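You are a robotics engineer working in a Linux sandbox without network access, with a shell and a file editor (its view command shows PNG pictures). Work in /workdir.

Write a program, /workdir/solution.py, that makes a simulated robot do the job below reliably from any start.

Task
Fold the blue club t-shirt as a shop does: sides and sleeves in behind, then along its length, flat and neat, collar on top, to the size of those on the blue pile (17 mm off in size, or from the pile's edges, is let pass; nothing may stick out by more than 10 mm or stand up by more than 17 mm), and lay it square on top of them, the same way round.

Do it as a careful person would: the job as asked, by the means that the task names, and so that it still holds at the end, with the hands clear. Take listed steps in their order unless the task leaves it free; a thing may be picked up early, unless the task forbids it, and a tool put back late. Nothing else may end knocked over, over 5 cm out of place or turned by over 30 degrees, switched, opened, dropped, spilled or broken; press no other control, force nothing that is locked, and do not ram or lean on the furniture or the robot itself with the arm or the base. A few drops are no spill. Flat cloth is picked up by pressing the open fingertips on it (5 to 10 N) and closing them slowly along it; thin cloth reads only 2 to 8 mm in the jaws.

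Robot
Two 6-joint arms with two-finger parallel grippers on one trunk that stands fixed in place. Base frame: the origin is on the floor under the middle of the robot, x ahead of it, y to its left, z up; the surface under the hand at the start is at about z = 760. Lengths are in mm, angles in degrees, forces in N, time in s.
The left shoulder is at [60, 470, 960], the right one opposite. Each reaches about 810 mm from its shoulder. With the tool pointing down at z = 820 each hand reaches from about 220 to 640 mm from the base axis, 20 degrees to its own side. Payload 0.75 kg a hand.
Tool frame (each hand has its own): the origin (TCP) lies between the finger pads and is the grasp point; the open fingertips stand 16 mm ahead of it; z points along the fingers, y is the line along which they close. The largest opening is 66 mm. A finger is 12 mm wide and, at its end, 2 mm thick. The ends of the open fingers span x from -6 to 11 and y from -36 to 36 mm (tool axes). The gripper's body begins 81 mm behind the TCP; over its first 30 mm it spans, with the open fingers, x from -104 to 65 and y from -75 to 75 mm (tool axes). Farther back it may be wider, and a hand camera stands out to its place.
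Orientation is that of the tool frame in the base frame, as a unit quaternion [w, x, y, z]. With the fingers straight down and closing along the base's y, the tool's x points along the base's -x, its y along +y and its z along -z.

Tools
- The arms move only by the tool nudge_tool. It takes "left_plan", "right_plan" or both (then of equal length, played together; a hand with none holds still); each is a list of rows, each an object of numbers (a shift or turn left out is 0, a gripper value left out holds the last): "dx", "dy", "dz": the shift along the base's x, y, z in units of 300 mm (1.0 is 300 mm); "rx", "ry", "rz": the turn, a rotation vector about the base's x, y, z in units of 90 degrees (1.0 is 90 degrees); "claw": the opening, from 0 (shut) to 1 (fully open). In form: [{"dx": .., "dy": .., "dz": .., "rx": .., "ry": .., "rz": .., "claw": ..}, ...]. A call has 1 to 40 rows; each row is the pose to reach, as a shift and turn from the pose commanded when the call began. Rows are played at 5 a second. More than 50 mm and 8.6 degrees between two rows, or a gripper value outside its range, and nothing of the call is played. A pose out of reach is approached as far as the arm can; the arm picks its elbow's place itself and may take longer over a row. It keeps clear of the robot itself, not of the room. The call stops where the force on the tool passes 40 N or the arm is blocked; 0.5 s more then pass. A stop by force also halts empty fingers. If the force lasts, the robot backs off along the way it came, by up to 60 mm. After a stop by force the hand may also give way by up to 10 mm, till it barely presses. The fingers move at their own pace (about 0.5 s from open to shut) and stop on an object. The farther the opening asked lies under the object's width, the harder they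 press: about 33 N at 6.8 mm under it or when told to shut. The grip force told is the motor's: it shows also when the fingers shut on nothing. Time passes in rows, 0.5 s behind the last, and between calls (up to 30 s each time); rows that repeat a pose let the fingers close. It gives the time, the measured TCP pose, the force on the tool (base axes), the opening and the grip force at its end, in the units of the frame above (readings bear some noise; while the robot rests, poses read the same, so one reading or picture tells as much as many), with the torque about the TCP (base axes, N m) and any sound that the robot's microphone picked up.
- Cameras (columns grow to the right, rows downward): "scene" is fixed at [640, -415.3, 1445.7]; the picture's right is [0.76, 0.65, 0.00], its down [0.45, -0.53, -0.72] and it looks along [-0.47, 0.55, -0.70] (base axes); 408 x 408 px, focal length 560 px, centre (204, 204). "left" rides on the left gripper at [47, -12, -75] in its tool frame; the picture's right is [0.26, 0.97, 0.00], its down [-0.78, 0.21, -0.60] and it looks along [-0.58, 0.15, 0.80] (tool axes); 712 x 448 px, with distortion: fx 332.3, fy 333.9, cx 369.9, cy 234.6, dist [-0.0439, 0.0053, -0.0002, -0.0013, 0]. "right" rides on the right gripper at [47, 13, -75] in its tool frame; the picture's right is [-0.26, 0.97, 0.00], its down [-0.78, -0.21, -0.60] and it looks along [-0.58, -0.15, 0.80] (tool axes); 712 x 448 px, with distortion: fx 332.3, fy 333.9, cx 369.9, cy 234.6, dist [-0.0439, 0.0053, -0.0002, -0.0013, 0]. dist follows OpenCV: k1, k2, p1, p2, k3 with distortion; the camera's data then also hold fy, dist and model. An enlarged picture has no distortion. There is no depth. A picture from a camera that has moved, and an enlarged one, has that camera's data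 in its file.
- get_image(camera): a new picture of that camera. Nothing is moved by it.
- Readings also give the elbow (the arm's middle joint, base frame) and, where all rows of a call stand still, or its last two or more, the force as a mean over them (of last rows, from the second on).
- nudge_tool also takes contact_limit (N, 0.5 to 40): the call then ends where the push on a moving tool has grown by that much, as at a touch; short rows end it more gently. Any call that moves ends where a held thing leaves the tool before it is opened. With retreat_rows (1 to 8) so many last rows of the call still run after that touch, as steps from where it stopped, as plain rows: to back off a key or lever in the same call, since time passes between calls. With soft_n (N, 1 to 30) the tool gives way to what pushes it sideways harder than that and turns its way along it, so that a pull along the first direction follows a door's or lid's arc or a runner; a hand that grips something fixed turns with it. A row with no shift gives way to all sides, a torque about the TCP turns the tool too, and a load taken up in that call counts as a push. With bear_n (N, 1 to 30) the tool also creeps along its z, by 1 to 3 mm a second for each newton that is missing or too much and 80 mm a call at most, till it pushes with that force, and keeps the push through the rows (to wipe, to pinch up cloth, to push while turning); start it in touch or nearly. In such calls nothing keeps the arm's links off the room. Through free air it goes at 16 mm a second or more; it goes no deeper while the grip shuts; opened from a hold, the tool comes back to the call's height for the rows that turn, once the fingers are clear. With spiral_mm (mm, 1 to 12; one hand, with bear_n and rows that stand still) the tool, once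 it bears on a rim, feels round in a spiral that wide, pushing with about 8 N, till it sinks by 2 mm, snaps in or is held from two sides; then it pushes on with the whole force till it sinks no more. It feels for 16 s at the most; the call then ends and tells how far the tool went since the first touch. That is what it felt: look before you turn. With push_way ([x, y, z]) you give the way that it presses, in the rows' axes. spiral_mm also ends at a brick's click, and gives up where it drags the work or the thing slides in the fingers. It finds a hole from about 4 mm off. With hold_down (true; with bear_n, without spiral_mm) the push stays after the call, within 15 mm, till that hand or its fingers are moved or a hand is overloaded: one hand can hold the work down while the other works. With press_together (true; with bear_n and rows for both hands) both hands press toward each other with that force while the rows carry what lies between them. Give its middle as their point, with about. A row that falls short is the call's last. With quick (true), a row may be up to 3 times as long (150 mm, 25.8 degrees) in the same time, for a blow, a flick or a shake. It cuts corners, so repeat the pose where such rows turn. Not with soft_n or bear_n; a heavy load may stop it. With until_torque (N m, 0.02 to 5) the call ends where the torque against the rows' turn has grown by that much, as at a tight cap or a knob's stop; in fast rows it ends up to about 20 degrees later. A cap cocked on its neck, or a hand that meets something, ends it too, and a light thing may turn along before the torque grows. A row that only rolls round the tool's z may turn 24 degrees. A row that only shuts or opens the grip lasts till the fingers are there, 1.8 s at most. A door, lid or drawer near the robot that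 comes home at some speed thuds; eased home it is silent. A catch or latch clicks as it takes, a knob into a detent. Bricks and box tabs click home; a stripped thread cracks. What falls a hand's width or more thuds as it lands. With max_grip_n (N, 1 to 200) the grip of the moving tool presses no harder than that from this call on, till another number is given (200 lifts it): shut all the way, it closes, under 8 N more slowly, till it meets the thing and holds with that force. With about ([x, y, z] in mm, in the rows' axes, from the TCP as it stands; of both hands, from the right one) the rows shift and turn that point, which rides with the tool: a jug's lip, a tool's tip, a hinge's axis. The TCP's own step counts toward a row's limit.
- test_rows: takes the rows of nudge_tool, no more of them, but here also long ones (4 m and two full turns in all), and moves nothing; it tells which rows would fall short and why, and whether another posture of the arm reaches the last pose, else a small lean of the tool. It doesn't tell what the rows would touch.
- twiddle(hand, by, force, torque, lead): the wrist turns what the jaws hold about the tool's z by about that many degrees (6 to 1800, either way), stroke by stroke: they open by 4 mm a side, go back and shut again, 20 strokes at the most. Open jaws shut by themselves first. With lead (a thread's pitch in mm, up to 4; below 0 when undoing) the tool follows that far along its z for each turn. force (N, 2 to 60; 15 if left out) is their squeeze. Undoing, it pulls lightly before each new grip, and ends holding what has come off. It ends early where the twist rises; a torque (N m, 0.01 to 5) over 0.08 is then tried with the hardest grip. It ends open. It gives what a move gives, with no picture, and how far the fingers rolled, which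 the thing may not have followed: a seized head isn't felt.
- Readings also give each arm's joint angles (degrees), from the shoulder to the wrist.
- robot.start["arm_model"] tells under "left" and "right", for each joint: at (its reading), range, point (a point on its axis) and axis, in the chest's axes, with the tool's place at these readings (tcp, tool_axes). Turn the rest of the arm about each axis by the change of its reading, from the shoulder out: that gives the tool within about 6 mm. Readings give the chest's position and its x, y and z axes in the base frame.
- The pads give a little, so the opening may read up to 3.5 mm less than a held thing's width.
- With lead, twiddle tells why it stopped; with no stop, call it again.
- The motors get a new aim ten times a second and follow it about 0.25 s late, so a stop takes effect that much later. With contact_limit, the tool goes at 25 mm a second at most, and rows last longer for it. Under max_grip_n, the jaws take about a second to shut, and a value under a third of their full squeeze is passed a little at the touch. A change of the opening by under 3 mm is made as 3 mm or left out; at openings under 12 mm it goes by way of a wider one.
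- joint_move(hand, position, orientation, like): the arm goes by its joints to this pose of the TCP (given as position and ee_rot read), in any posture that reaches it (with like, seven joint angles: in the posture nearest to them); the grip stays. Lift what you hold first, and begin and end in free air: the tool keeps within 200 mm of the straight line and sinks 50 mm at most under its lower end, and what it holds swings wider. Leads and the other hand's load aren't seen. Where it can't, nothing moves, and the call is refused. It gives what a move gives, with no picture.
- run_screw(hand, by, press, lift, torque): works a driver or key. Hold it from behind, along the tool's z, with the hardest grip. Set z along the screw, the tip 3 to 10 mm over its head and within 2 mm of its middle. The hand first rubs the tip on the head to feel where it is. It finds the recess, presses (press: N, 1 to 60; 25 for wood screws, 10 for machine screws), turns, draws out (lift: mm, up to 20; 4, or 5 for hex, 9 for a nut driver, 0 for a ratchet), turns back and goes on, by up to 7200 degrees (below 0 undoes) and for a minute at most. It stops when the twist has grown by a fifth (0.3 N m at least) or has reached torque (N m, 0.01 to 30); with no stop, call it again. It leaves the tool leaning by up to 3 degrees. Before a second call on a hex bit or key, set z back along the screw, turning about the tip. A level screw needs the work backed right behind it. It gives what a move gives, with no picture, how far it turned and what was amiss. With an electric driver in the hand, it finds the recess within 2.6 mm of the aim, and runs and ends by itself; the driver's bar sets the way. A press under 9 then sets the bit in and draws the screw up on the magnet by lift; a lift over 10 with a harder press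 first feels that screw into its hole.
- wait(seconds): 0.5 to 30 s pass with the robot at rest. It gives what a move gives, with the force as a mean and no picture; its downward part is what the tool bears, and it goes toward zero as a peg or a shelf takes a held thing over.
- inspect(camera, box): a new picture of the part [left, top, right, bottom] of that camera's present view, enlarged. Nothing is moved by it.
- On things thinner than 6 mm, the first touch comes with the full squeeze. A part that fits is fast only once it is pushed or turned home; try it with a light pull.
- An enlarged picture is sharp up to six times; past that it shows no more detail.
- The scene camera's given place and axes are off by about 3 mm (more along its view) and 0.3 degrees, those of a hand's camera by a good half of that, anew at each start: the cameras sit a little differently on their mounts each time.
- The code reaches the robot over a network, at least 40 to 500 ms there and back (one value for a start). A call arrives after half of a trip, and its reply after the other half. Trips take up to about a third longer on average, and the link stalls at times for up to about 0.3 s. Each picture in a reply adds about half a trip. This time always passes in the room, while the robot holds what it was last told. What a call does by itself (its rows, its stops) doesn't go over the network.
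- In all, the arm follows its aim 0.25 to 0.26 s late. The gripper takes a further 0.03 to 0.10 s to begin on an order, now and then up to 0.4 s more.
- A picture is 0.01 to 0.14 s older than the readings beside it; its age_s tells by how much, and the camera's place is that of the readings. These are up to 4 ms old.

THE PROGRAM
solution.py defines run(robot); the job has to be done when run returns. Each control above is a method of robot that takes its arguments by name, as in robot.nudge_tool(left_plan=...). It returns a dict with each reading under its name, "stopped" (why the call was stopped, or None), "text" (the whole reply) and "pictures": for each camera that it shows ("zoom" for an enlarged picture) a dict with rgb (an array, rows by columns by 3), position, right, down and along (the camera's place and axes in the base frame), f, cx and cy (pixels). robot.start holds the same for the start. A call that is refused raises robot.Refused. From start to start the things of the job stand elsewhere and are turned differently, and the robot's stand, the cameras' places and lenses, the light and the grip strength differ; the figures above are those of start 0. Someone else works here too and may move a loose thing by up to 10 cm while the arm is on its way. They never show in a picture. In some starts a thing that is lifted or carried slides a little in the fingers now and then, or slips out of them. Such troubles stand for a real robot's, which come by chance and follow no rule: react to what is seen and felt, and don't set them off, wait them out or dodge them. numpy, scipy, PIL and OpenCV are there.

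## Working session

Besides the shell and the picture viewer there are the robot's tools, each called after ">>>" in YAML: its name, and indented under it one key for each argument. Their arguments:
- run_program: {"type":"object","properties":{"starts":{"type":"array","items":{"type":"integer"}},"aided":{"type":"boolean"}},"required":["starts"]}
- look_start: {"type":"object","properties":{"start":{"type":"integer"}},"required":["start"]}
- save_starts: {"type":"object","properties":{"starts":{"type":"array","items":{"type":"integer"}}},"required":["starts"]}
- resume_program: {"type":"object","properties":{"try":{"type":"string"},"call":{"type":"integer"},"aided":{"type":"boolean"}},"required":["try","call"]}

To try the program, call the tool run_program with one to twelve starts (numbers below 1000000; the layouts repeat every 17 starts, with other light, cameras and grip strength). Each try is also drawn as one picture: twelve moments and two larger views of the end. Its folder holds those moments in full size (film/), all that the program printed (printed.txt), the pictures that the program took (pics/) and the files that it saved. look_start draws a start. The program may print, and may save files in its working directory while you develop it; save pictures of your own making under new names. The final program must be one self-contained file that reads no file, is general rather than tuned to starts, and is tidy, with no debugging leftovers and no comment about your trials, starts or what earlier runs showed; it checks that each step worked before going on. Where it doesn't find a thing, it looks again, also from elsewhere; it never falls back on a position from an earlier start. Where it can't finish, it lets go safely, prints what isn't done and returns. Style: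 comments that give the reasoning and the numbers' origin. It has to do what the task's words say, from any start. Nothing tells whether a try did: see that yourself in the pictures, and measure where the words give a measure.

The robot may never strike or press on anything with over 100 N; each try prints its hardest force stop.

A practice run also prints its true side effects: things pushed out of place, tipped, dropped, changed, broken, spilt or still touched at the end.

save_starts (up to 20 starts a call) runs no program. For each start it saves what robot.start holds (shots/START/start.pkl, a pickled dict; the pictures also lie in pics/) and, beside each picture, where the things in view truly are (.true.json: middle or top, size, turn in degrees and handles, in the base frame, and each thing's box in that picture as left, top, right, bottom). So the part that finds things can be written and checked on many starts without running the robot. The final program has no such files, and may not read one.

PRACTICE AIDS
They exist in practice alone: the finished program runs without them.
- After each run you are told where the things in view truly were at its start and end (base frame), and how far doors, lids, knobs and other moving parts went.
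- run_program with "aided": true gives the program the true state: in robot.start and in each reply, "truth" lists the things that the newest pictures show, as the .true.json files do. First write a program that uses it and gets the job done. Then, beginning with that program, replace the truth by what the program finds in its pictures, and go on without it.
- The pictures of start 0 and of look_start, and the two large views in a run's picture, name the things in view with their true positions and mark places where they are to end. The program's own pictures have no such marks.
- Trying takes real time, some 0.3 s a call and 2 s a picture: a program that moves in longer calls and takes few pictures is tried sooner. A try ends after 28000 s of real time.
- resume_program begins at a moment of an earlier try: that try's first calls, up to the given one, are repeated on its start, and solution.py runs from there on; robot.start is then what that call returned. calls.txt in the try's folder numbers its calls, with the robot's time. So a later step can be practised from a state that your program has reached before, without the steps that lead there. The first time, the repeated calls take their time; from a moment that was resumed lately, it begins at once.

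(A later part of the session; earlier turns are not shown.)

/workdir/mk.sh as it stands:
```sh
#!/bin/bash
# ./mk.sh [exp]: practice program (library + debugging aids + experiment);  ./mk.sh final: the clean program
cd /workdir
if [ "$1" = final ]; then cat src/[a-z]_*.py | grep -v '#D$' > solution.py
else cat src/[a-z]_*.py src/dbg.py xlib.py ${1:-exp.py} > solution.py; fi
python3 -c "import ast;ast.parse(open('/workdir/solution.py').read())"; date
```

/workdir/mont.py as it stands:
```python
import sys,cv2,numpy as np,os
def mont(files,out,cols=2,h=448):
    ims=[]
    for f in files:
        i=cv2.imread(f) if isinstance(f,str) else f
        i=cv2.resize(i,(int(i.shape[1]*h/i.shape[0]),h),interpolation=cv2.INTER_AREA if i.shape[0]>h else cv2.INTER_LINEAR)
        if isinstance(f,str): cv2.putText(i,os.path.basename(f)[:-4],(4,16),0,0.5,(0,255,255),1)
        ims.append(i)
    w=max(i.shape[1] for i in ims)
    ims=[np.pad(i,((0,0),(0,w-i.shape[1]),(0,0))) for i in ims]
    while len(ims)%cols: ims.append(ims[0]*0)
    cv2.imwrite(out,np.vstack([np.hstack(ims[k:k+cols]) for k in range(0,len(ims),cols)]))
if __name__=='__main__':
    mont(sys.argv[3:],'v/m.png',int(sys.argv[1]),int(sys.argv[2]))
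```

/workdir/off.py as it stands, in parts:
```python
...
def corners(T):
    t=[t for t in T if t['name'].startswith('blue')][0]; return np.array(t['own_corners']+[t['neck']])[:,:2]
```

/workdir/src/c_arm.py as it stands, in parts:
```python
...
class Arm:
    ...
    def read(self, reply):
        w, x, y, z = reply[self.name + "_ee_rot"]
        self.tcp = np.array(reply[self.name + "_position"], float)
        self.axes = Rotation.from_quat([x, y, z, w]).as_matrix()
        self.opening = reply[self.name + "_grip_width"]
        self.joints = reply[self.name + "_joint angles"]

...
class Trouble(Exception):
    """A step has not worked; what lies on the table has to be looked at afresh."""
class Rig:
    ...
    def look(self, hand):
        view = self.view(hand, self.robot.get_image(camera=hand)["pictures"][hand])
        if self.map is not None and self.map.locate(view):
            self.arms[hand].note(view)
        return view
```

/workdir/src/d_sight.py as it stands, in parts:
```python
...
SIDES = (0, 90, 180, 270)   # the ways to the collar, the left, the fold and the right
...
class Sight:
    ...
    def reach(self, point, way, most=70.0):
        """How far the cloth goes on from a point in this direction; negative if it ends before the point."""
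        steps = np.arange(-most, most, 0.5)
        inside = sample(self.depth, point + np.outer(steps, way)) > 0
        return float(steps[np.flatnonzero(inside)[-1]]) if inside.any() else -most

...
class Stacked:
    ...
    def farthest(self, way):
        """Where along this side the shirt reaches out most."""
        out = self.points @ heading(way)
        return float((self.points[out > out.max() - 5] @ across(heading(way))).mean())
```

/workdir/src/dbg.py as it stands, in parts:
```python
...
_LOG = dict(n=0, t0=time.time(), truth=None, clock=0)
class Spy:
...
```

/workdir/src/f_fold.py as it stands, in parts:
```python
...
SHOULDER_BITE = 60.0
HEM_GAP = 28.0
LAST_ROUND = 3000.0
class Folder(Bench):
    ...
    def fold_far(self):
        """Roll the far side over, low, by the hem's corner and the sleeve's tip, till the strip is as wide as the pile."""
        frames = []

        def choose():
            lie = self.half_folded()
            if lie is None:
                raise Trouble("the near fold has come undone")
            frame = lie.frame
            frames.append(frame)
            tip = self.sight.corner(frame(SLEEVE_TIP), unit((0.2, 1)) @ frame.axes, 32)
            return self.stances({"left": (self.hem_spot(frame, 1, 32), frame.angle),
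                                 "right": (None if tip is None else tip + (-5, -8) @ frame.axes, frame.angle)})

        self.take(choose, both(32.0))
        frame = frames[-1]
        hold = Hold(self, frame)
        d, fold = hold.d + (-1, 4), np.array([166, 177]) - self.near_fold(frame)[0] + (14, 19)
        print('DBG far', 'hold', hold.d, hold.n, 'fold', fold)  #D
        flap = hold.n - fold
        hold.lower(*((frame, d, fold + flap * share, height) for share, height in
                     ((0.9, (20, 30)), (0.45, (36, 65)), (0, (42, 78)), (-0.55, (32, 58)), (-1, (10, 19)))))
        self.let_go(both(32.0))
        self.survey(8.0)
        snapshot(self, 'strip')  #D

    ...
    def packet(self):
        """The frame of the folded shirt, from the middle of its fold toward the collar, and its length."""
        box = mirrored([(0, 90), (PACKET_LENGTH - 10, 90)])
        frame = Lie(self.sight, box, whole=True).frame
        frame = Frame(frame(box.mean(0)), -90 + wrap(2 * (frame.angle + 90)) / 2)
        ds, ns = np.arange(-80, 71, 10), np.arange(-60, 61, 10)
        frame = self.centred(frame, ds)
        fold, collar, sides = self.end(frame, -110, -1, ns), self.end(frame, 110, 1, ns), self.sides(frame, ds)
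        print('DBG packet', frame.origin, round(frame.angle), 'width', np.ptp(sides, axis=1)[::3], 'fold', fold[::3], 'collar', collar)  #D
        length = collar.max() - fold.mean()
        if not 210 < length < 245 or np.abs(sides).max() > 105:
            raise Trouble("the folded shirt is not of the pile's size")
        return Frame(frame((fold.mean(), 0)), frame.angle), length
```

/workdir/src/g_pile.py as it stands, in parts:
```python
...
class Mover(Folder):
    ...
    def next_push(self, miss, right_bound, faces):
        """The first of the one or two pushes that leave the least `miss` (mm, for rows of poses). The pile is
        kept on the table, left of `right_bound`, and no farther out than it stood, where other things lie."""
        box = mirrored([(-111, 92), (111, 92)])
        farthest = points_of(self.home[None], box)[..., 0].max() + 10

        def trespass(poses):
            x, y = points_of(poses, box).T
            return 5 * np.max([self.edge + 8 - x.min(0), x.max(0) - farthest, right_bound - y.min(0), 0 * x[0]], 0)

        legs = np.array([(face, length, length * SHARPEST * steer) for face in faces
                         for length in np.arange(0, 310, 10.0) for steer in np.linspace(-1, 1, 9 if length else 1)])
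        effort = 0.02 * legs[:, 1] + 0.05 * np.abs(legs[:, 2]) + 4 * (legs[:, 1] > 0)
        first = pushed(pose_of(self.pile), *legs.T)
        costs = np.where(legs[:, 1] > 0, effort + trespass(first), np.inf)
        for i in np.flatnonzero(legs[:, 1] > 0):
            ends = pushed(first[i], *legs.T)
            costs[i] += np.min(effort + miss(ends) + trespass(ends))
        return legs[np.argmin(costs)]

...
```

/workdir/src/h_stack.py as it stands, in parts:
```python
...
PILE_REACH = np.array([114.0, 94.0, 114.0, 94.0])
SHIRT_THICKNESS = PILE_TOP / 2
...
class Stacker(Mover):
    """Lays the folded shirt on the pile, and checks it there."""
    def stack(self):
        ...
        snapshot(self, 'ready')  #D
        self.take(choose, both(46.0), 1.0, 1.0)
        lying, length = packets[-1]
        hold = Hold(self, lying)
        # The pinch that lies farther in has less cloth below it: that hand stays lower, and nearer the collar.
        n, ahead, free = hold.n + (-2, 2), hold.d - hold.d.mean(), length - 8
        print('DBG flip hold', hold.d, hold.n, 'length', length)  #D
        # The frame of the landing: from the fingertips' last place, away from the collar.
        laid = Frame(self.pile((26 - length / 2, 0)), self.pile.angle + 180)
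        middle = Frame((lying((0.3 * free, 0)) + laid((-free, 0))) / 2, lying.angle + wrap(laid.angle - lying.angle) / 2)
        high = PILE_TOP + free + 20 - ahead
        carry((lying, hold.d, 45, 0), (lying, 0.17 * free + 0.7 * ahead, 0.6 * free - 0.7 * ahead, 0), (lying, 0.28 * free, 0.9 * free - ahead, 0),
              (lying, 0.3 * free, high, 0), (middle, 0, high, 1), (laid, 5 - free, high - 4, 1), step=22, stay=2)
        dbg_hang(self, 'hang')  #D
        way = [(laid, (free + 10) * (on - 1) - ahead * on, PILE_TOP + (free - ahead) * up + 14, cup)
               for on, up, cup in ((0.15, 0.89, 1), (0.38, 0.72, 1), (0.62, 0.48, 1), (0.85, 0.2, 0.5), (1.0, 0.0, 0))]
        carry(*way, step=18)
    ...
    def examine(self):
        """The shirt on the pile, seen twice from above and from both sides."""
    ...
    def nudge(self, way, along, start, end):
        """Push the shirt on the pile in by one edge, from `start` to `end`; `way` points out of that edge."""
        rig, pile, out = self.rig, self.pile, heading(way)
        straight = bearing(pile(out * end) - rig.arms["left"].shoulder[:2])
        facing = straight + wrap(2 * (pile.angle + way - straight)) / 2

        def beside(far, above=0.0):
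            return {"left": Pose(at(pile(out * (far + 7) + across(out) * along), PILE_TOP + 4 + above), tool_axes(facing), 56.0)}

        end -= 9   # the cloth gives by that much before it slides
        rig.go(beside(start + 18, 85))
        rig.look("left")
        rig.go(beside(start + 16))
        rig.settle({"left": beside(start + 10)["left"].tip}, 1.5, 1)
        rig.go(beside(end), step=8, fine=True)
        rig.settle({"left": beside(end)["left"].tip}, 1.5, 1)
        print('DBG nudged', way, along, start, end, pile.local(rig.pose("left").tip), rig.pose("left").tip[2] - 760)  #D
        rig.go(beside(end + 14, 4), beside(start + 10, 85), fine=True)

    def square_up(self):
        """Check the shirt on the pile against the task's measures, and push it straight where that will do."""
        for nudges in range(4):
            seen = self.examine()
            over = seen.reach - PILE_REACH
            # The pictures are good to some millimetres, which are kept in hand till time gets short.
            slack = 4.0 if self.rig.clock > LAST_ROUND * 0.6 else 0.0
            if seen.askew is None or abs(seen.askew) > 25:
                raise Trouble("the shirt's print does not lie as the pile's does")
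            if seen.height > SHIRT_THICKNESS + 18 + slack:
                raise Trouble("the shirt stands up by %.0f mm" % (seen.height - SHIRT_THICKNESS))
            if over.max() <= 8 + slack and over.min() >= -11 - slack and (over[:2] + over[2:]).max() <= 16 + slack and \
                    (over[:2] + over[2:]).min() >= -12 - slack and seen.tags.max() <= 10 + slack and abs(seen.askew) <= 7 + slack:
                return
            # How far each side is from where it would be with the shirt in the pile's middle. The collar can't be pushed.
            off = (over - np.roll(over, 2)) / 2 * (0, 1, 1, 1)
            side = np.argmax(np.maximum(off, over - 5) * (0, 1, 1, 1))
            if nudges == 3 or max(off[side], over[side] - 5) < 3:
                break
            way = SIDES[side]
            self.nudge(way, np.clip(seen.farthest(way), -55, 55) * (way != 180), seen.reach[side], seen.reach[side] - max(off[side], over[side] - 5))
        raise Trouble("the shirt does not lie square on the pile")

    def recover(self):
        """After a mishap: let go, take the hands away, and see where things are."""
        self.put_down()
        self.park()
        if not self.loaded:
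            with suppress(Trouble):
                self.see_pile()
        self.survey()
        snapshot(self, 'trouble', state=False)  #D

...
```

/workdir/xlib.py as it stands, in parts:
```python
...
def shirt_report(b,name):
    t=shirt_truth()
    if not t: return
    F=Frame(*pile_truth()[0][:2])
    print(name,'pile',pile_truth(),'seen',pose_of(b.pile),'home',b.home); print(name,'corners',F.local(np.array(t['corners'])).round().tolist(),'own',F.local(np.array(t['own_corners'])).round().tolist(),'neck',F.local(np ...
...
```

View /workdir/v/m.png

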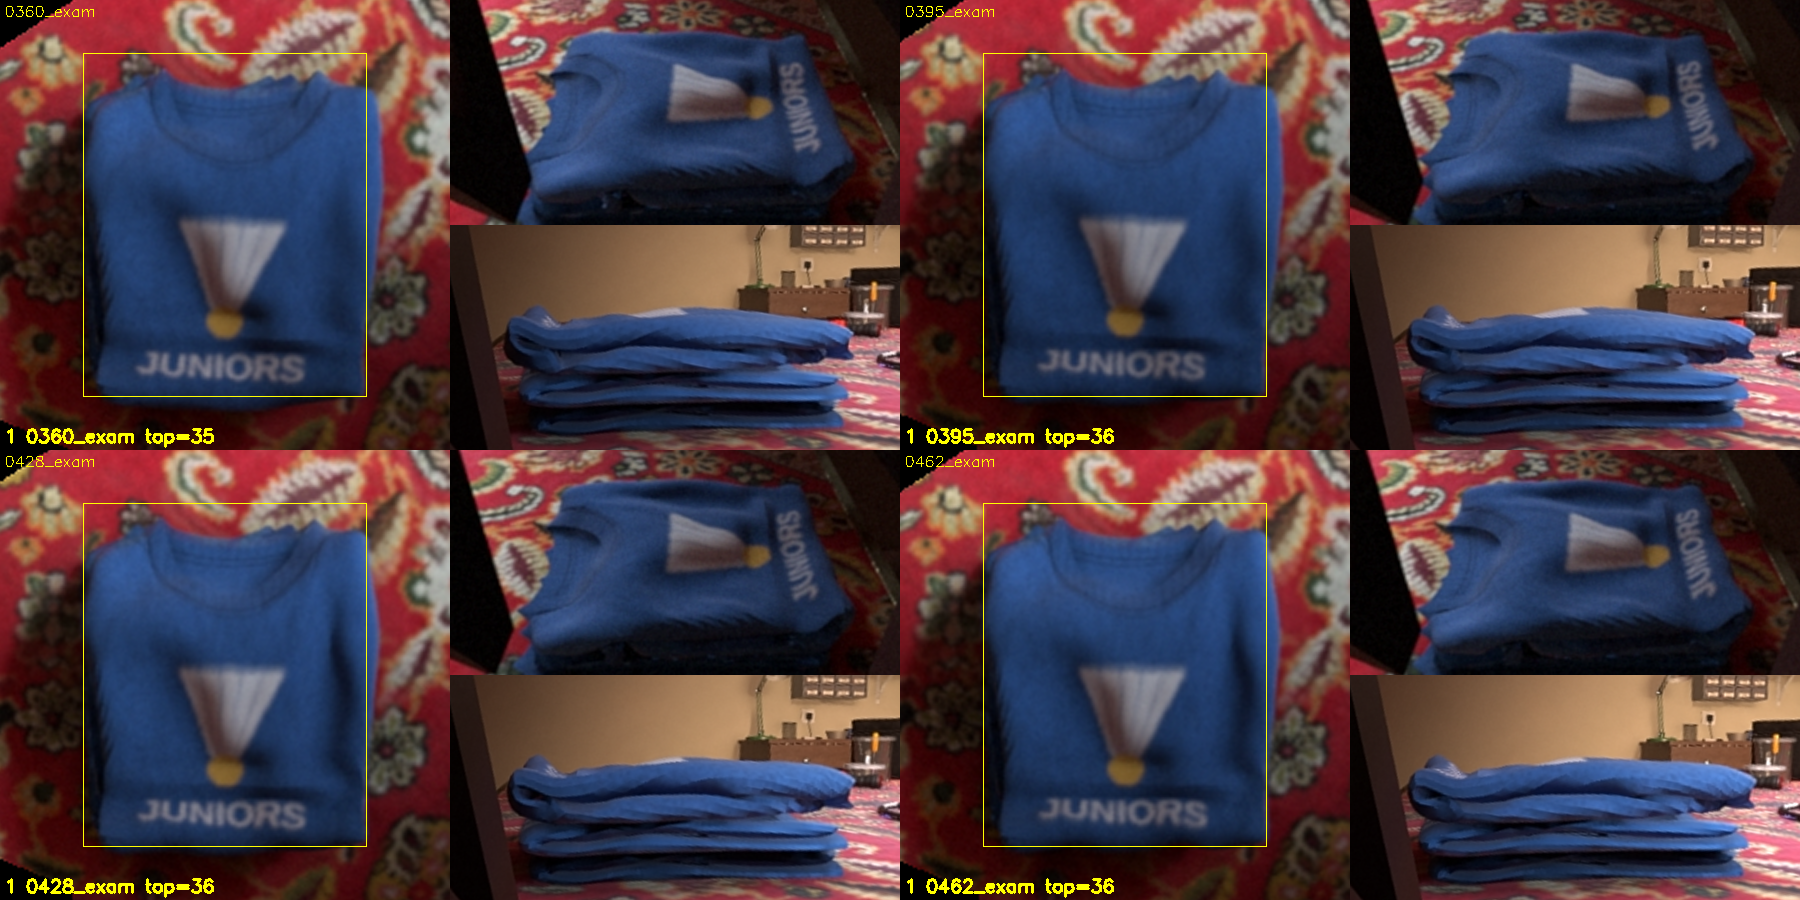

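View /workdir/runs/047_start1/film.png

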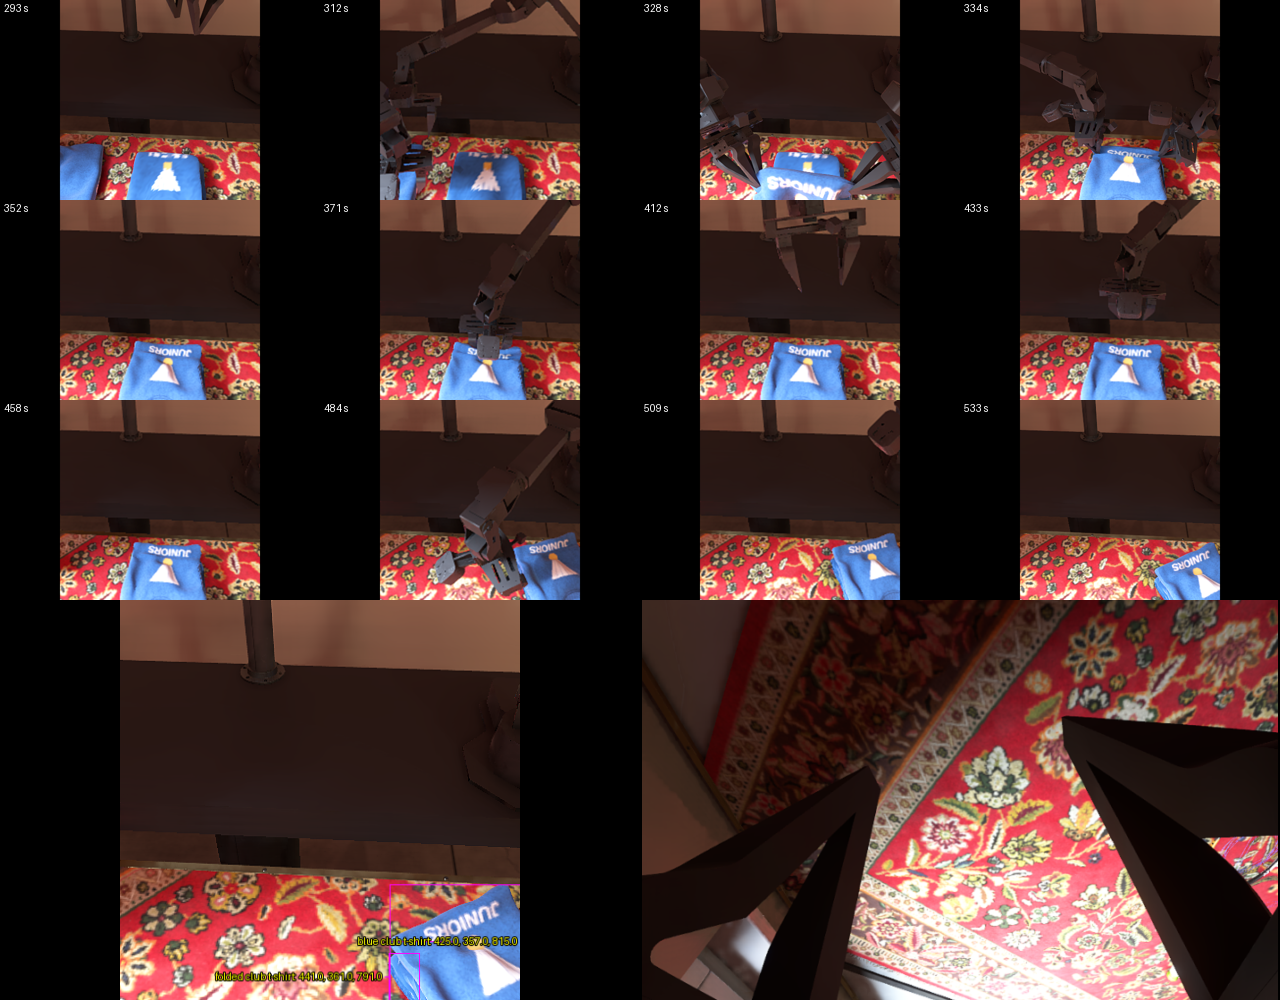

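```bash
cd /workdir && python3 - <<'E'
def sub(path, old, new, count=1):
    s=open(path).read(); assert old in s, (path, old); open(path,'w').write(s.replace(old,new,count))
sub('src/f_fold.py','HEM_GAP = 28.0','HEM_GAP = 40.0')
sub('src/f_fold.py','np.array([166, 177])','np.array([162, 170])')
sub('src/f_fold.py','210 < length < 245','215 < length < 246')
sub('src/h_stack.py','26 - length / 2','35 - length / 2')
sub('src/h_stack.py','end -= 9 ','end -= 15 ')
sub('src/g_pile.py','+ 4 * (legs[:, 1] > 0)','+ 9 * (legs[:, 1] > 0)')
s=open('src/h_stack.py').read()
a=s.index("    def square_up(self):"); b=s.index("    def recover(self):")
s=s[:a]+'''    def square_up(self):
        """Check the shirt on the pile against the task's measures; where it lies off the middle, push it there."""
        # The pictures are good to some millimetres, which are kept in hand till time gets short.
        margin = 4.0 if self.rig.clock < 0.6 * LAST_ROUND else 0.0
        for nudges in range(3):
            seen = self.examine()
            if seen.askew is None or abs(seen.askew) > 20:
                raise Trouble("the shirt's print does not lie as the pile's does")
            if seen.height > SHIRT_THICKNESS + 21 - margin:
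                raise Trouble("the shirt stands up by %.0f mm" % (seen.height - SHIRT_THICKNESS))
            over = seen.reach - PILE_REACH
            # How far each side is to go in. The collar can't be pushed: it would ruck up.
            shifts = np.maximum((over - np.roll(over, 2)) / 2, over - 6) * (0, 1, 1, 1)
            side = np.argmax(shifts)
            if nudges == 2 or shifts[side] < 5:
                break
            way = SIDES[side]
            self.nudge(way, np.clip(seen.farthest(way), -55, 55) * (way != 180), seen.reach[side], seen.reach[side] - shifts[side])
        sizes = over[:2] + over[2:]
        if max(sizes.max(), over.max() + 1) > 19 - margin or min(sizes.min(), over.min()) < 1.5 * margin - 16:
            raise Trouble("the shirt's edges are off the pile's by %s mm" % over)
        if seen.tags.max() > 12 - margin or abs(seen.askew) > 12 - margin:
            raise Trouble("the shirt does not lie neat and square")

'''+s[b:]
open('src/h_stack.py','w').write(s)
E
cat > exp.py <<'E'
LAST_ROUND=560
_late=Stacker.square_up
def square_up(self):
    global LAST_ROUND
    LAST_ROUND=5000
    try: _late(self)
    finally: LAST_ROUND=560
Stacker.square_up=square_up
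_run=run
def run(robot):
    _LOG['model']={k:robot.start[k] for k in ('arm_model','chest position')}
    home=Stacker.bring_home
    def bh(self): home(self); self.look(['left']); shirt_report(self,'home')
    Stacker.bring_home=bh
    _run(Spy(robot))
E
./mk.sh; cp -r src old/048
```

```text
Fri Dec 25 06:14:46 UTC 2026
```

>>> run_program:
  starts: [17,19,20,21,22,23,24,26,29,30,32,33]
  aided: true

```text
start 17: the program ran to its end; ended at 655 s after 261 calls; force stops 0; side effects: none; picture: runs/048_start17/film.png
truly, at the start (base frame, mm): blue club t-shirt middle [469.0, 9.0, 782.0], its own corners (two of the hem, then the upper outer ends) [[516.0, 38.0, 763.0], [466.0, 3.0, 762.0], [429.0, 66.0, 761.0], [527.0, -99.0, 762.0]], the middle of its top edge [428.0, -32.0, 762.0], 22% lying open; folded club t-shirt middle [572.0, 216.0, 791.0], turned -89.0 degrees; folded club t-shirt middle [582.0, 219.0, 770.0], turned -92.0 degrees
truly, at the end (base frame, mm): blue club t-shirt middle [384.0, -207.0, 772.0], its own corners (two of the hem, then the upper outer ends) [[436.0, -16.0, 762.0], [420.0, -19.0, 762.0], [429.0, -294.0, 762.0], [503.0, -275.0, 763.0]], the middle of its top edge [328.0, -397.0, 778.0], 49% lying open
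truly, parts that move: clipper lever turns from 0 (shut) to 16 (open) degrees: -0 at the start, -0 to -0 on the way, -0 at the end

start 19: the program ran to its end; ended at 720 s after 335 calls; force stops 0; side effects: none; picture: runs/048_start19/film.png
truly, at the start (base frame, mm): blue club t-shirt middle [405.0, 153.0, 782.0], its own corners (two of the hem, then the upper outer ends) [[442.0, 194.0, 763.0], [404.0, 146.0, 762.0], [351.0, 196.0, 761.0], [492.0, 65.0, 762.0]], the middle of its top edge [377.0, 102.0, 762.0], 22% lying open; folded club t-shirt middle [505.0, 417.0, 791.0], turned -65.0 degrees
truly, at the end (base frame, mm): blue club t-shirt middle [369.0, -200.0, 768.0], its own corners (two of the hem, then the upper outer ends) [[489.0, -278.0, 777.0], [279.0, -445.0, 785.0], [554.0, -283.0, 770.0], [310.0, 34.0, 766.0]], the middle of its top edge [427.0, -54.0, 762.0], 57% lying open
truly, parts that move: clipper lever turns from 0 (shut) to 16 (open) degrees: -0 at the start, -0 to -0 on the way, -0 at the end; pliers handle turns from 0 (shut) to 32 (open) degrees: -0 at the start, -0 to -0 on the way, -0 at the end

start 20: the program ran to its end; ended at 580 s after 230 calls; force stops 0; side effects: none; picture: runs/048_start20/film.png
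truly, at the start (base frame, mm): blue club t-shirt middle [435.0, 150.0, 782.0], its own corners (two of the hem, then the upper outer ends) [[485.0, 174.0, 763.0], [431.0, 144.0, 762.0], [401.0, 211.0, 761.0], [481.0, 36.0, 762.0]], the middle of its top edge [390.0, 114.0, 762.0], 22% lying open; folded club t-shirt middle [452.0, 415.0, 791.0], turned -92.0 degrees
truly, at the end (base frame, mm): blue club t-shirt middle [414.0, -164.0, 767.0], its own corners (two of the hem, then the upper outer ends) [[494.0, 61.0, 762.0], [257.0, 35.0, 737.0], [314.0, -285.0, 789.0], [655.0, -244.0, 775.0]], the middle of its top edge [432.0, -337.0, 762.0], 75% lying open; folded club t-shirt middle [452.0, 415.0, 791.0], turned -92.0 degrees

start 21: the program ran to its end; ended at 662 s after 277 calls; force stops 0; side effects: none; picture: runs/048_start21/film.png
truly, at the start (base frame, mm): blue club t-shirt middle [406.0, 44.0, 782.0], its own corners (two of the hem, then the upper outer ends) [[444.0, 84.0, 763.0], [404.0, 37.0, 762.0], [353.0, 90.0, 761.0], [488.0, -47.0, 762.0]], the middle of its top edge [376.0, -5.0, 762.0], 22% lying open; folded club t-shirt middle [464.0, 293.0, 791.0], turned -117.0 degrees; folded club t-shirt middle [473.0, 297.0, 770.0], turned -120.0 degrees
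truly, at the end (base frame, mm): blue club t-shirt middle [439.0, 306.0, 821.0], its own corners (two of the hem, then the upper outer ends) [[501.0, 290.0, 803.0], [467.0, 251.0, 803.0], [460.0, 307.0, 815.0], [514.0, 290.0, 822.0]], the middle of its top edge [553.0, 252.0, 803.0], 26% lying open
truly, parts that move: pliers handle turns from 0 (shut) to 32 (open) degrees: -0 at the start, -0 to -0 on the way, -0 at the end; clipper lever turns from 0 (shut) to 16 (open) degrees: -0 at the start, -0 to -0 on the way, -0 at the end

start 22: the program ran to its end; ended at 687 s after 294 calls; force stops 0; side effects: none; picture: runs/048_start22/film.png
truly, at the start (base frame, mm): blue club t-shirt middle [409.0, 146.0, 782.0], its own corners (two of the hem, then the upper outer ends) [[457.0, 174.0, 763.0], [406.0, 140.0, 762.0], [371.0, 204.0, 761.0], [464.0, 36.0, 762.0]], the middle of its top edge [367.0, 107.0, 762.0], 22% lying open; folded club t-shirt middle [492.0, 453.0, 791.0], turned -86.0 degrees; folded club t-shirt middle [504.0, 459.0, 770.0], turned -89.0 degrees
truly, at the end (base frame, mm): blue club t-shirt middle [485.0, 451.0, 818.0], its own corners (two of the hem, then the upper outer ends) [[543.0, 487.0, 805.0], [536.0, 414.0, 803.0], [567.0, 468.0, 803.0], [549.0, 420.0, 827.0]], the middle of its top edge [605.0, 469.0, 795.0], 28% lying open
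truly, parts that move: clipper lever turns from 0 (shut) to 16 (open) degrees: -0 at the start, -0 to -0 on the way, -0 at the end; pliers handle turns from 0 (shut) to 32 (open) degrees: -0 at the start, -0 to -0 on the way, -0 at the end

start 23: the program ran to its end; ended at 375 s after 163 calls; force stops 0; side effects: none; picture: runs/048_start23/film.png
truly, at the start (base frame, mm): blue club t-shirt middle [382.0, -30.0, 782.0], its own corners (two of the hem, then the upper outer ends) [[434.0, -14.0, 763.0], [377.0, -36.0, 762.0], [358.0, 35.0, 761.0], [410.0, -150.0, 762.0]], the middle of its top edge [332.0, -59.0, 762.0], 22% lying open; folded club t-shirt middle [427.0, 360.0, 791.0], turned -92.0 degrees; folded club t-shirt middle [437.0, 361.0, 770.0], turned -95.0 degrees
truly, at the end (base frame, mm): blue club t-shirt middle [431.0, 377.0, 817.0], its own corners (two of the hem, then the upper outer ends) [[490.0, 406.0, 826.0], [502.0, 301.0, 811.0], [451.0, 413.0, 820.0], [474.0, 343.0, 827.0]], the middle of its top edge [552.0, 369.0, 803.0], 27% lying open; folded club t-shirt middle [441.0, 364.0, 791.0], turned -88.0 degrees
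truly, parts that move: pliers handle turns from 0 (shut) to 32 (open) degrees: -0 at the start, -0 to -0 on the way, -0 at the end

start 24: the program ran to its end; ended at 662 s after 260 calls; force stops 0; side effects: none; picture: runs/048_start24/film.png
truly, at the start (base frame, mm): blue club t-shirt middle [445.0, -115.0, 782.0], its own corners (two of the hem, then the upper outer ends) [[493.0, -87.0, 763.0], [442.0, -121.0, 762.0], [407.0, -57.0, 761.0], [501.0, -225.0, 762.0]], the middle of its top edge [403.0, -154.0, 762.0], 22% lying open; folded club t-shirt middle [476.0, 192.0, 791.0], turned -103.0 degrees; folded club t-shirt middle [485.0, 191.0, 770.0], turned -106.0 degrees
truly, at the end (base frame, mm): blue club t-shirt middle [377.0, -189.0, 768.0], its own corners (two of the hem, then the upper outer ends) [[253.0, 61.0, 764.0], [483.0, -145.0, 777.0], [262.0, -432.0, 769.0], [570.0, -78.0, 768.0]], the middle of its top edge [460.0, -319.0, 762.0], 57% lying open

start 26: the program ran to its end; ended at 745 s after 341 calls; force stops 0; side effects: none; picture: runs/048_start26/film.png
truly, at the start (base frame, mm): blue club t-shirt middle [440.0, -72.0, 782.0], its own corners (two of the hem, then the upper outer ends) [[494.0, -60.0, 763.0], [435.0, -76.0, 762.0], [422.0, -4.0, 761.0], [459.0, -193.0, 762.0]], the middle of its top edge [388.0, -96.0, 762.0], 22% lying open; folded club t-shirt middle [474.0, 309.0, 791.0], turned -114.0 degrees; folded club t-shirt middle [483.0, 314.0, 770.0], turned -116.0 degrees
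truly, at the end (base frame, mm): blue club t-shirt middle [453.0, 313.0, 817.0], its own corners (two of the hem, then the upper outer ends) [[493.0, 320.0, 806.0], [444.0, 226.0, 819.0], [478.0, 300.0, 807.0], [536.0, 290.0, 808.0]], the middle of its top edge [584.0, 259.0, 792.0], 30% lying open
truly, parts that move: pliers handle turns from 0 (shut) to 32 (open) degrees: -0 at the start, -0 to -0 on the way, -0 at the end; clipper lever turns from 0 (shut) to 16 (open) degrees: -0 at the start, -0 to -0 on the way, -0 at the end

start 29: the program ran to its end; ended at 580 s after 264 calls; force stops 0; side effects: none; picture: runs/048_start29/film.png
truly, at the start (base frame, mm): blue club t-shirt middle [456.0, -50.0, 782.0], its own corners (two of the hem, then the upper outer ends) [[507.0, -28.0, 763.0], [451.0, -55.0, 762.0], [425.0, 13.0, 761.0], [495.0, -166.0, 762.0]], the middle of its top edge [409.0, -83.0, 762.0], 22% lying open; folded club t-shirt middle [488.0, 257.0, 791.0], turned -72.0 degrees; folded club t-shirt middle [497.0, 267.0, 770.0], turned -74.0 degrees
truly, at the end (base frame, mm): blue club t-shirt middle [396.0, -187.0, 766.0], its own corners (two of the hem, then the upper outer ends) [[317.0, 82.0, 765.0], [446.0, -131.0, 764.0], [257.0, -425.0, 753.0], [609.0, -89.0, 769.0]], the middle of its top edge [494.0, -326.0, 762.0], 67% lying open

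start 30: the program ran to its end; ended at 793 s after 361 calls; force stops 0; side effects: club pile was pushed out of place; club pile was pushed out of place; picture: runs/048_start30/film.png
truly, at the start (base frame, mm): blue club t-shirt middle [498.0, 87.0, 782.0], its own corners (two of the hem, then the upper outer ends) [[543.0, 119.0, 763.0], [495.0, 80.0, 762.0], [455.0, 141.0, 761.0], [563.0, -18.0, 762.0]], the middle of its top edge [460.0, 44.0, 762.0], 22% lying open; folded club t-shirt middle [594.0, 359.0, 791.0], turned -64.0 degrees; folded club t-shirt middle [601.0, 364.0, 770.0], turned -67.0 degrees
truly, at the end (base frame, mm): blue club t-shirt middle [707.0, 388.0, 819.0], its own corners (two of the hem, then the upper outer ends) [[768.0, 364.0, 803.0], [721.0, 309.0, 806.0], [754.0, 398.0, 819.0], [784.0, 353.0, 813.0]], the middle of its top edge [800.0, 310.0, 801.0], 27% lying open
truly, parts that move: clipper lever turns from 0 (shut) to 16 (open) degrees: -0 at the start, -0 to -0 on the way, -0 at the end; pliers handle turns from 0 (shut) to 32 (open) degrees: -0 at the start, -0 to -0 on the way, -0 at the end

start 32: the program ran to its end; ended at 681 s after 299 calls; force stops 0; side effects: none; picture: runs/048_start32/film.png
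truly, at the start (base frame, mm): blue club t-shirt middle [538.0, -133.0, 782.0], its own corners (two of the hem, then the upper outer ends) [[593.0, -129.0, 763.0], [532.0, -137.0, 762.0], [529.0, -63.0, 761.0], [539.0, -256.0, 762.0]], the middle of its top edge [483.0, -150.0, 762.0], 22% lying open; folded club t-shirt middle [566.0, 252.0, 791.0], turned -95.0 degrees; folded club t-shirt middle [576.0, 250.0, 770.0], turned -98.0 degrees
truly, at the end (base frame, mm): blue club t-shirt middle [458.0, -236.0, 767.0], its own corners (two of the hem, then the upper outer ends) [[567.0, -209.0, 777.0], [363.0, 17.0, 776.0], [657.0, -128.0, 762.0], [354.0, -486.0, 765.0]], the middle of its top edge [548.0, -366.0, 762.0], 62% lying open
truly, parts that move: clipper lever turns from 0 (shut) to 16 (open) degrees: -0 at the start, -0 to -0 on the way, -0 at the end; pliers handle turns from 0 (shut) to 32 (open) degrees: -0 at the start, -0 to -0 on the way, -0 at the end

start 33: the program ran to its end; ended at 605 s after 220 calls; force stops 0; side effects: none; picture: runs/048_start33/film.png
truly, at the start (base frame, mm): blue club t-shirt middle [414.0, 24.0, 782.0], its own corners (two of the hem, then the upper outer ends) [[463.0, 50.0, 763.0], [410.0, 18.0, 762.0], [378.0, 84.0, 761.0], [464.0, -88.0, 762.0]], the middle of its top edge [370.0, -13.0, 762.0], 22% lying open; folded club t-shirt middle [532.0, 238.0, 791.0], turned -116.0 degrees; folded club t-shirt middle [541.0, 242.0, 770.0], turned -119.0 degrees
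truly, at the end (base frame, mm): blue club t-shirt middle [422.0, -181.0, 763.0], its own corners (two of the hem, then the upper outer ends) [[541.0, 51.0, 762.0], [260.0, 30.0, 738.0], [314.0, -318.0, 776.0], [663.0, -266.0, 761.0]], the middle of its top edge [433.0, -372.0, 762.0], 90% lying open
```

```bash
cd /workdir && cat > st.sh <<'E'
#!/bin/bash
cd /workdir; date; for d in $(ls -d runs/$1_start* | sort -V); do echo "${d#runs/}: $(grep -h '^[a-z0-9_]* truth\|^TROUBLE\|^EXAM\|^Not done\|^home corners' $d/log.txt | grep -v onpile | sed 's/ truth.*//; s/ corners.*//; s/^EXAM //; s/ reach.*//; s/^TROUBLE t=[0-9]* Trouble//; s/^0*//' | cut -c1-90 | tr '\n' ' ')"; echo; done
E
./st.sh 048; grep -h '^EXAM' runs/048_start*/log.txt | cut -c1-200
```

```text
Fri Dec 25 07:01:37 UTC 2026
048_start17: 59_line 95_line 133_open 185_turn 217_strip 257_packet 304_ready 371_exam ('the shirt stands up by 19 mm') 389_trouble 419_exam ('the shirt stands up by 19 mm') 437_trouble 471_off 521_line 551_line 593_open ('the shirt has not come to lie flat') Not done: the shirt does not lie folded on the pile as asked (the shirt has not come to li home 

048_start19: 49_line 80_line 112_open 152_line 182_line 216_open 262_turn 290_strip 322_packet 387_ready 444_exam ('the shirt stands up by 21 mm') 460_trouble 483_exam ('the shirt stands up by 21 mm') 499_trouble 554_off 601_line 626_line 658_open ('the shirt has not come to lie flat') Not done: the shirt does not lie folded on the pile as asked (the shirt has not come to li home 

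048_start20: 49_line 81_line 113_open 146_open 246_turn 285_turn 332_turn 367_line 396_line 427_open 465_line 494_line 530_open 571_turn ('the shirt has not come to lie flat') Not done: the shirt does not lie folded on the pile as asked (the shirt has not come to li home 

048_start21: 55_line 84_line 121_open 158_line 186_line 223_open 296_turn 345_turn 385_turn 436_turn 463_strip 496_packet 535_ready 588_exam ('the shirt stands up by 27 mm') 604_trouble 628_exam ('the shirt stands up by 27 mm') Not done: the shirt does not lie folded on the pile as asked (the shirt stands up by 27 mm home 

048_start22: 53_line 87_line 126_open 163_open 240_turn 286_turn 333_turn 360_strip 444_packet 517_ready 576_exam ('the shirt stands up by 21 mm') 594_trouble 620_exam ('the shirt stands up by 21 mm') Not done: the shirt does not lie folded on the pile as asked (the shirt stands up by 21 mm home 

048_start23: 53_line 86_line 123_open 177_turn 208_strip 242_packet 284_ready 342_exam home 

048_start24: 53_line 86_line 127_open 164_line 194_line 229_open 265_line 297_line 331_open 377_turn 414_line ('the cloth has slipped from the right hand') 455_trouble 486_line 518_line 555_open 593_line 621_line 652_open ('the shirt has not come to lie flat') Not done: the shirt does not lie folded on the pile as asked (the shirt has not come to li home 

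048_start26: 48_line 74_line 105_open 139_line 170_line 201_open 243_turn 307_line 337_line 367_open 405_line 435_open 476_turn 520_turn 544_strip 574_packet 614_ready 670_exam ('the shirt stands up by 27 mm') 686_trouble 709_exam ('the shirt stands up by 27 mm') Not done: the shirt does not lie folded on the pile as asked (the shirt stands up by 27 mm home 

048_start29: 51_line 83_line 123_open 177_turn 205_strip ('the fingers got no hold of the cloth') 298_trouble ('the fingers got no hold of the cloth') 387_trouble 418_line 446_line 472_open 505_line 537_line 570_open ('the shirt has not come to lie flat') Not done: the shirt does not lie folded on the pile as asked (the shirt has not come to li home 

048_start30: 50_line 77_line 108_open 143_open 184_turn 217_line 246_line 278_open 318_line 352_open 399_turn 424_strip 455_packet 519_ready 580_exam ("the shirt's print does not lie as the pile's does") 596_trouble 625_exam ("the shirt's print does not lie as the pile's does") Not done: the shirt does not lie folded on the pile as asked (the shirt's print does not l Not done: the pile is not back in its place (the pile is not in view). 

048_start32: 56_line 93_line 128_open 164_line 196_line 229_open 269_turn 317_turn 347_strip 382_packet 465_ready ("the folded shirt is not of the pile's size") 485_trouble ("the folded shirt is not of the pile's size") 506_trouble 536_line 567_line 603_open ('the shirt has not come to lie flat') Not done: the shirt does not lie folded on the pile as asked (the shirt has not come to li home 

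048_start33: 56_line 88_line 123_open 159_open 204_turn 250_turn 330_turn 372_turn 419_turn 464_turn ('the shirt has not come to lie flat') 484_trouble 516_line 553_open 595_turn ('the shirt has not come to lie flat') Not done: the shirt does not lie folded on the pile as asked (the shirt has not come to li home 

EXAM 0371_exam reach [110. 100. 112. 100.] tags [0. 2. 0. 2.] h 40.0 cork [-46.   5.] askew 1.5 far [-18, -64, 34, -31] located [1, 1, 1, 1, 1]
EXAM 0419_exam reach [110.  98. 112. 100.] tags [0. 0. 0. 0.] h 40.0 cork [-46.   4.] askew 2.7 far [-17, -64, 32, -32] located [1, 1, 1, 1, 1]
EXAM 0444_exam reach [108.  88. 116.  96.] tags [0. 0. 0. 0.] h 42.0 cork [-50.  -4.] askew -3.7 far [-9, -15, 3, -14] located [1, 1, 1, 1, 1]
EXAM 0483_exam reach [110.  88. 114.  96.] tags [2. 0. 0. 0.] h 42.0 cork [-50.  -4.] askew -3.7 far [-15, -17, 0, -16] located [1, 1, 1, 1, 1]
EXAM 0588_exam reach [120.  90. 112.  86.] tags [8. 0. 0. 2.] h 48.0 cork [-46.  18.] askew -7.3 far [-48, -6, 19, -6] located [1, 1, 1, 1, 1]
EXAM 0628_exam reach [120.  90. 112.  86.] tags [6. 0. 0. 2.] h 48.0 cork [-46.  17.] askew -5.9 far [-49, -6, 18, -5] located [1, 1, 1, 1, 1]
EXAM 0576_exam reach [112.  94. 108. 106.] tags [0. 0. 0. 0.] h 42.0 cork [-38.   6.] askew -1.0 far [-39, -59, -8, 64] located [1, 1, 1, 1, 1]
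EXAM 0620_exam reach [112.  94. 108. 106.] tags [0. 0. 0. 0.] h 42.0 cork [-38.   6.] askew -0.9 far [-36, -61, -4, 62] located [1, 1, 1, 1, 1]
EXAM 0342_exam reach [110.  90. 112.  96.] tags [0. 2. 0. 0.] h 36.0 cork [-46. -10.] askew 0.8 far [-17, -40, -19, -15] located [1, 1, 1, 1, 1]
EXAM 0670_exam reach [118.  88. 114. 110.] tags [0. 0. 0. 2.] h 48.0 cork [-42.   6.] askew -2.1 far [-1, 5, 7, -13] located [1, 1, 1, 1, 1]
EXAM 0709_exam reach [118.  88. 114. 110.] tags [0. 0. 0. 2.] h 48.0 cork [-42.   6.] askew -2.2 far [-3, 6, 21, -12] located [1, 1, 1, 1, 1]
EXAM 0580_exam reach [108.  92. 122. 142.] tags [0. 2. 0. 4.] h 48.0 cork None askew None far [40, -45, -5, -55] located [1, 1, 1, 1, 1]
EXAM 0625_exam reach [108.  92. 122. 142.] tags [0. 2. 0. 2.] h 48.0 cork None askew None far [38, -44, -7, -55] located [1, 1, 1, 1, 1]
```

```bash
cd /workdir && python3 mont.py 2 450 $(for k in 17 19 21 22 23 26 30; do ls runs/048_start$k/*_exam.png | head -1; done); grep -h '_exam corners' runs/048_start*/log.txt | cut -c1-220; cat seq.py; cat crop.py
```

```text
0371_exam corners [[-84.0, 85.0], [-102.0, -86.0], [115.0, -78.0], [98.0, 97.0]] own [[47.0, -3.0], [36.0, -49.0], [45.0, 20.0], [50.0, -13.0]] neck [115.  18.] top 42.0
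0419_exam corners [[-84.0, 85.0], [-102.0, -86.0], [115.0, -78.0], [98.0, 97.0]] own [[47.0, -3.0], [36.0, -49.0], [45.0, 20.0], [50.0, -13.0]] neck [115.  18.] top 42.0
0444_exam corners [[-109.0, 80.0], [-114.0, -77.0], [123.0, -57.0], [99.0, 75.0]] own [[50.0, 39.0], [34.0, -53.0], [16.0, 40.0], [31.0, -23.0]] neck [106.9  -4.5] top 41.0
0483_exam corners [[-109.0, 80.0], [-114.0, -77.0], [123.0, -57.0], [99.0, 75.0]] own [[50.0, 39.0], [34.0, -53.0], [16.0, 40.0], [31.0, -23.0]] neck [106.9  -4.5] top 41.0
0588_exam corners [[-95.0, 87.0], [-107.0, -77.0], [125.0, -47.0], [100.0, 85.0]] own [[46.0, 13.0], [29.0, -37.0], [1.0, 11.0], [57.0, 17.0]] neck [107.2  -3.3] top 47.0
0628_exam corners [[-95.0, 87.0], [-107.0, -77.0], [125.0, -47.0], [100.0, 85.0]] own [[46.0, 13.0], [29.0, -37.0], [1.0, 11.0], [57.0, 17.0]] neck [107.2  -3.3] top 47.0
0576_exam corners [[-102.0, 75.0], [-100.0, -57.0], [106.0, -109.0], [102.0, 100.0]] own [[58.0, 33.0], [47.0, -40.0], [81.0, 12.0], [59.0, -35.0]] neck [118.7  11.1] top 42.0
0620_exam corners [[-102.0, 75.0], [-100.0, -57.0], [106.0, -109.0], [102.0, 100.0]] own [[58.0, 33.0], [47.0, -40.0], [81.0, 12.0], [59.0, -35.0]] neck [118.7  11.1] top 42.0
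0342_exam corners [[-99.0, 80.0], [-101.0, -83.0], [121.0, -64.0], [98.0, 81.0]] own [[49.0, 28.0], [58.0, -78.0], [9.0, 34.0], [32.0, -35.0]] neck [108.2 -10.1] top 40.0
0670_exam corners [[-116.0, -91.0], [119.0, -76.0], [114.0, 68.0], [-104.0, 86.0]] own [[16.0, 18.0], [7.0, -88.0], [9.0, -6.0], [67.0, 8.0]] neck [121.5  -2.5] top 48.0
0709_exam corners [[-116.0, -91.0], [119.0, -76.0], [114.0, 68.0], [-104.0, 86.0]] own [[16.0, 18.0], [7.0, -88.0], [9.0, -6.0], [67.0, 8.0]] neck [121.5  -2.5] top 48.0
0580_exam corners [[-79.0, -94.0], [106.0, -80.0], [101.0, 91.0], [-111.0, 58.0]] own [[52.0, 19.0], [53.0, -53.0], [20.0, 37.0], [71.0, 22.0]] neck [112.4  -1.6] top 49.0
0625_exam corners [[-79.0, -94.0], [106.0, -80.0], [101.0, 91.0], [-111.0, 58.0]] own [[52.0, 19.0], [53.0, -53.0], [20.0, 37.0], [71.0, 22.0]] neck [112.4  -1.6] top 49.0
import sys,glob,os,cv2,numpy as np,re
run=sys.argv[1]; ks=sys.argv[3:]; h=int(sys.argv[2]); rows=[]
for k in ks:
    fs=sorted([f for f in glob.glob(f'runs/{run}_start{k}/*.png') if os.path.exists(f[:-4]+'.views') and 'stacked' not in f and 'wiped' not in f],key=os.path.getmtime)
    names=[l.split()[0] for l in open(f'runs/{run}_start{k}/log.txt') if re.match(r'\S+ truth',l)]
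    fs=[f'runs/{run}_start{k}/{n}.png' for n in names if n!='a_heap'] or fs
    ims=[]
    for f in fs:
        i=cv2.imread(f)[40:,90:620]; i=cv2.resize(i,(int(i.shape[1]*h/i.shape[0]),h),interpolation=cv2.INTER_AREA)
        cv2.putText(i,f'{k} '+os.path.basename(f)[:-4],(3,13),0,0.5,(0,255,255),2); ims.append(i)
    if ims: rows.append(np.hstack(ims))
w=max(r.shape[1] for r in rows)
cv2.imwrite('v/m.png',np.vstack([np.pad(r,((0,0),(0,w-r.shape[1]),(0,0))) for r in rows]))
# crop.py NAME RUN x0 x1 y0 y1 scale starts... : fine top views, brightened
exec(open('off.py').read())
def fine(V,x0,x1,y0,y1,k=2.0,h=10):
    X,Y=np.meshgrid(np.arange(x1,x0,-1/k),np.arange(y1,y0,-1/k),indexing='ij'); P=np.dstack([X,Y,X*0+TABLE_Z+h]).astype(np.float32)
    tot=0; W=0
    for v in V:
        uv=np.ascontiguousarray(v.project(P),np.float32); c=cv2.remap(v.rgb,uv,None,cv2.INTER_CUBIC); s=cv2.remap(v.clear*255,uv,None,cv2.INTER_LINEAR)>250
        w=s/np.linalg.norm(P-v.place,axis=2)**40*1e100; tot=tot+c*w[...,None]; W=W+w
    im=tot/(W[...,None]+1e-300); b=im[...,2]>1.5*im[...,0]
    g=190/np.percentile(im[...,2][b],90) if b.sum()>100 else 1
    return np.ascontiguousarray(np.clip(im*g,0,255).astype(np.uint8)[...,::-1])
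if __name__=='__main__':
    name,run=sys.argv[1:3]; dx0,dx1,y0,y1,k,cols=map(float,sys.argv[3:9]); ims=[]
    for s in sys.argv[9:]:
        fs=sorted(glob.glob(f'runs/{run}_start{s}/{name}.views'))
        if not fs: continue
        V,T,e=load(fs[-1]); x1=e['edge']+dx1; im=fine(V,e['edge']+dx0,x1,y0,y1,k)
        if T:
          for j,p in enumerate(corners(T)): cv2.circle(im,(int((y1-p[1])*k),int((x1-p[0])*k)),4,[(0,255,0),(0,255,255),(255,0,255),(255,255,0),(255,255,255)][j],-1)
        cv2.putText(im,f'{s} {os.path.basename(fs[-1])[:-6]}',(4,18),0,0.6,(0,255,255),2); ims.append(im)
    mont(ims,'v/m.png',int(cols),ims[0].shape[0])
```

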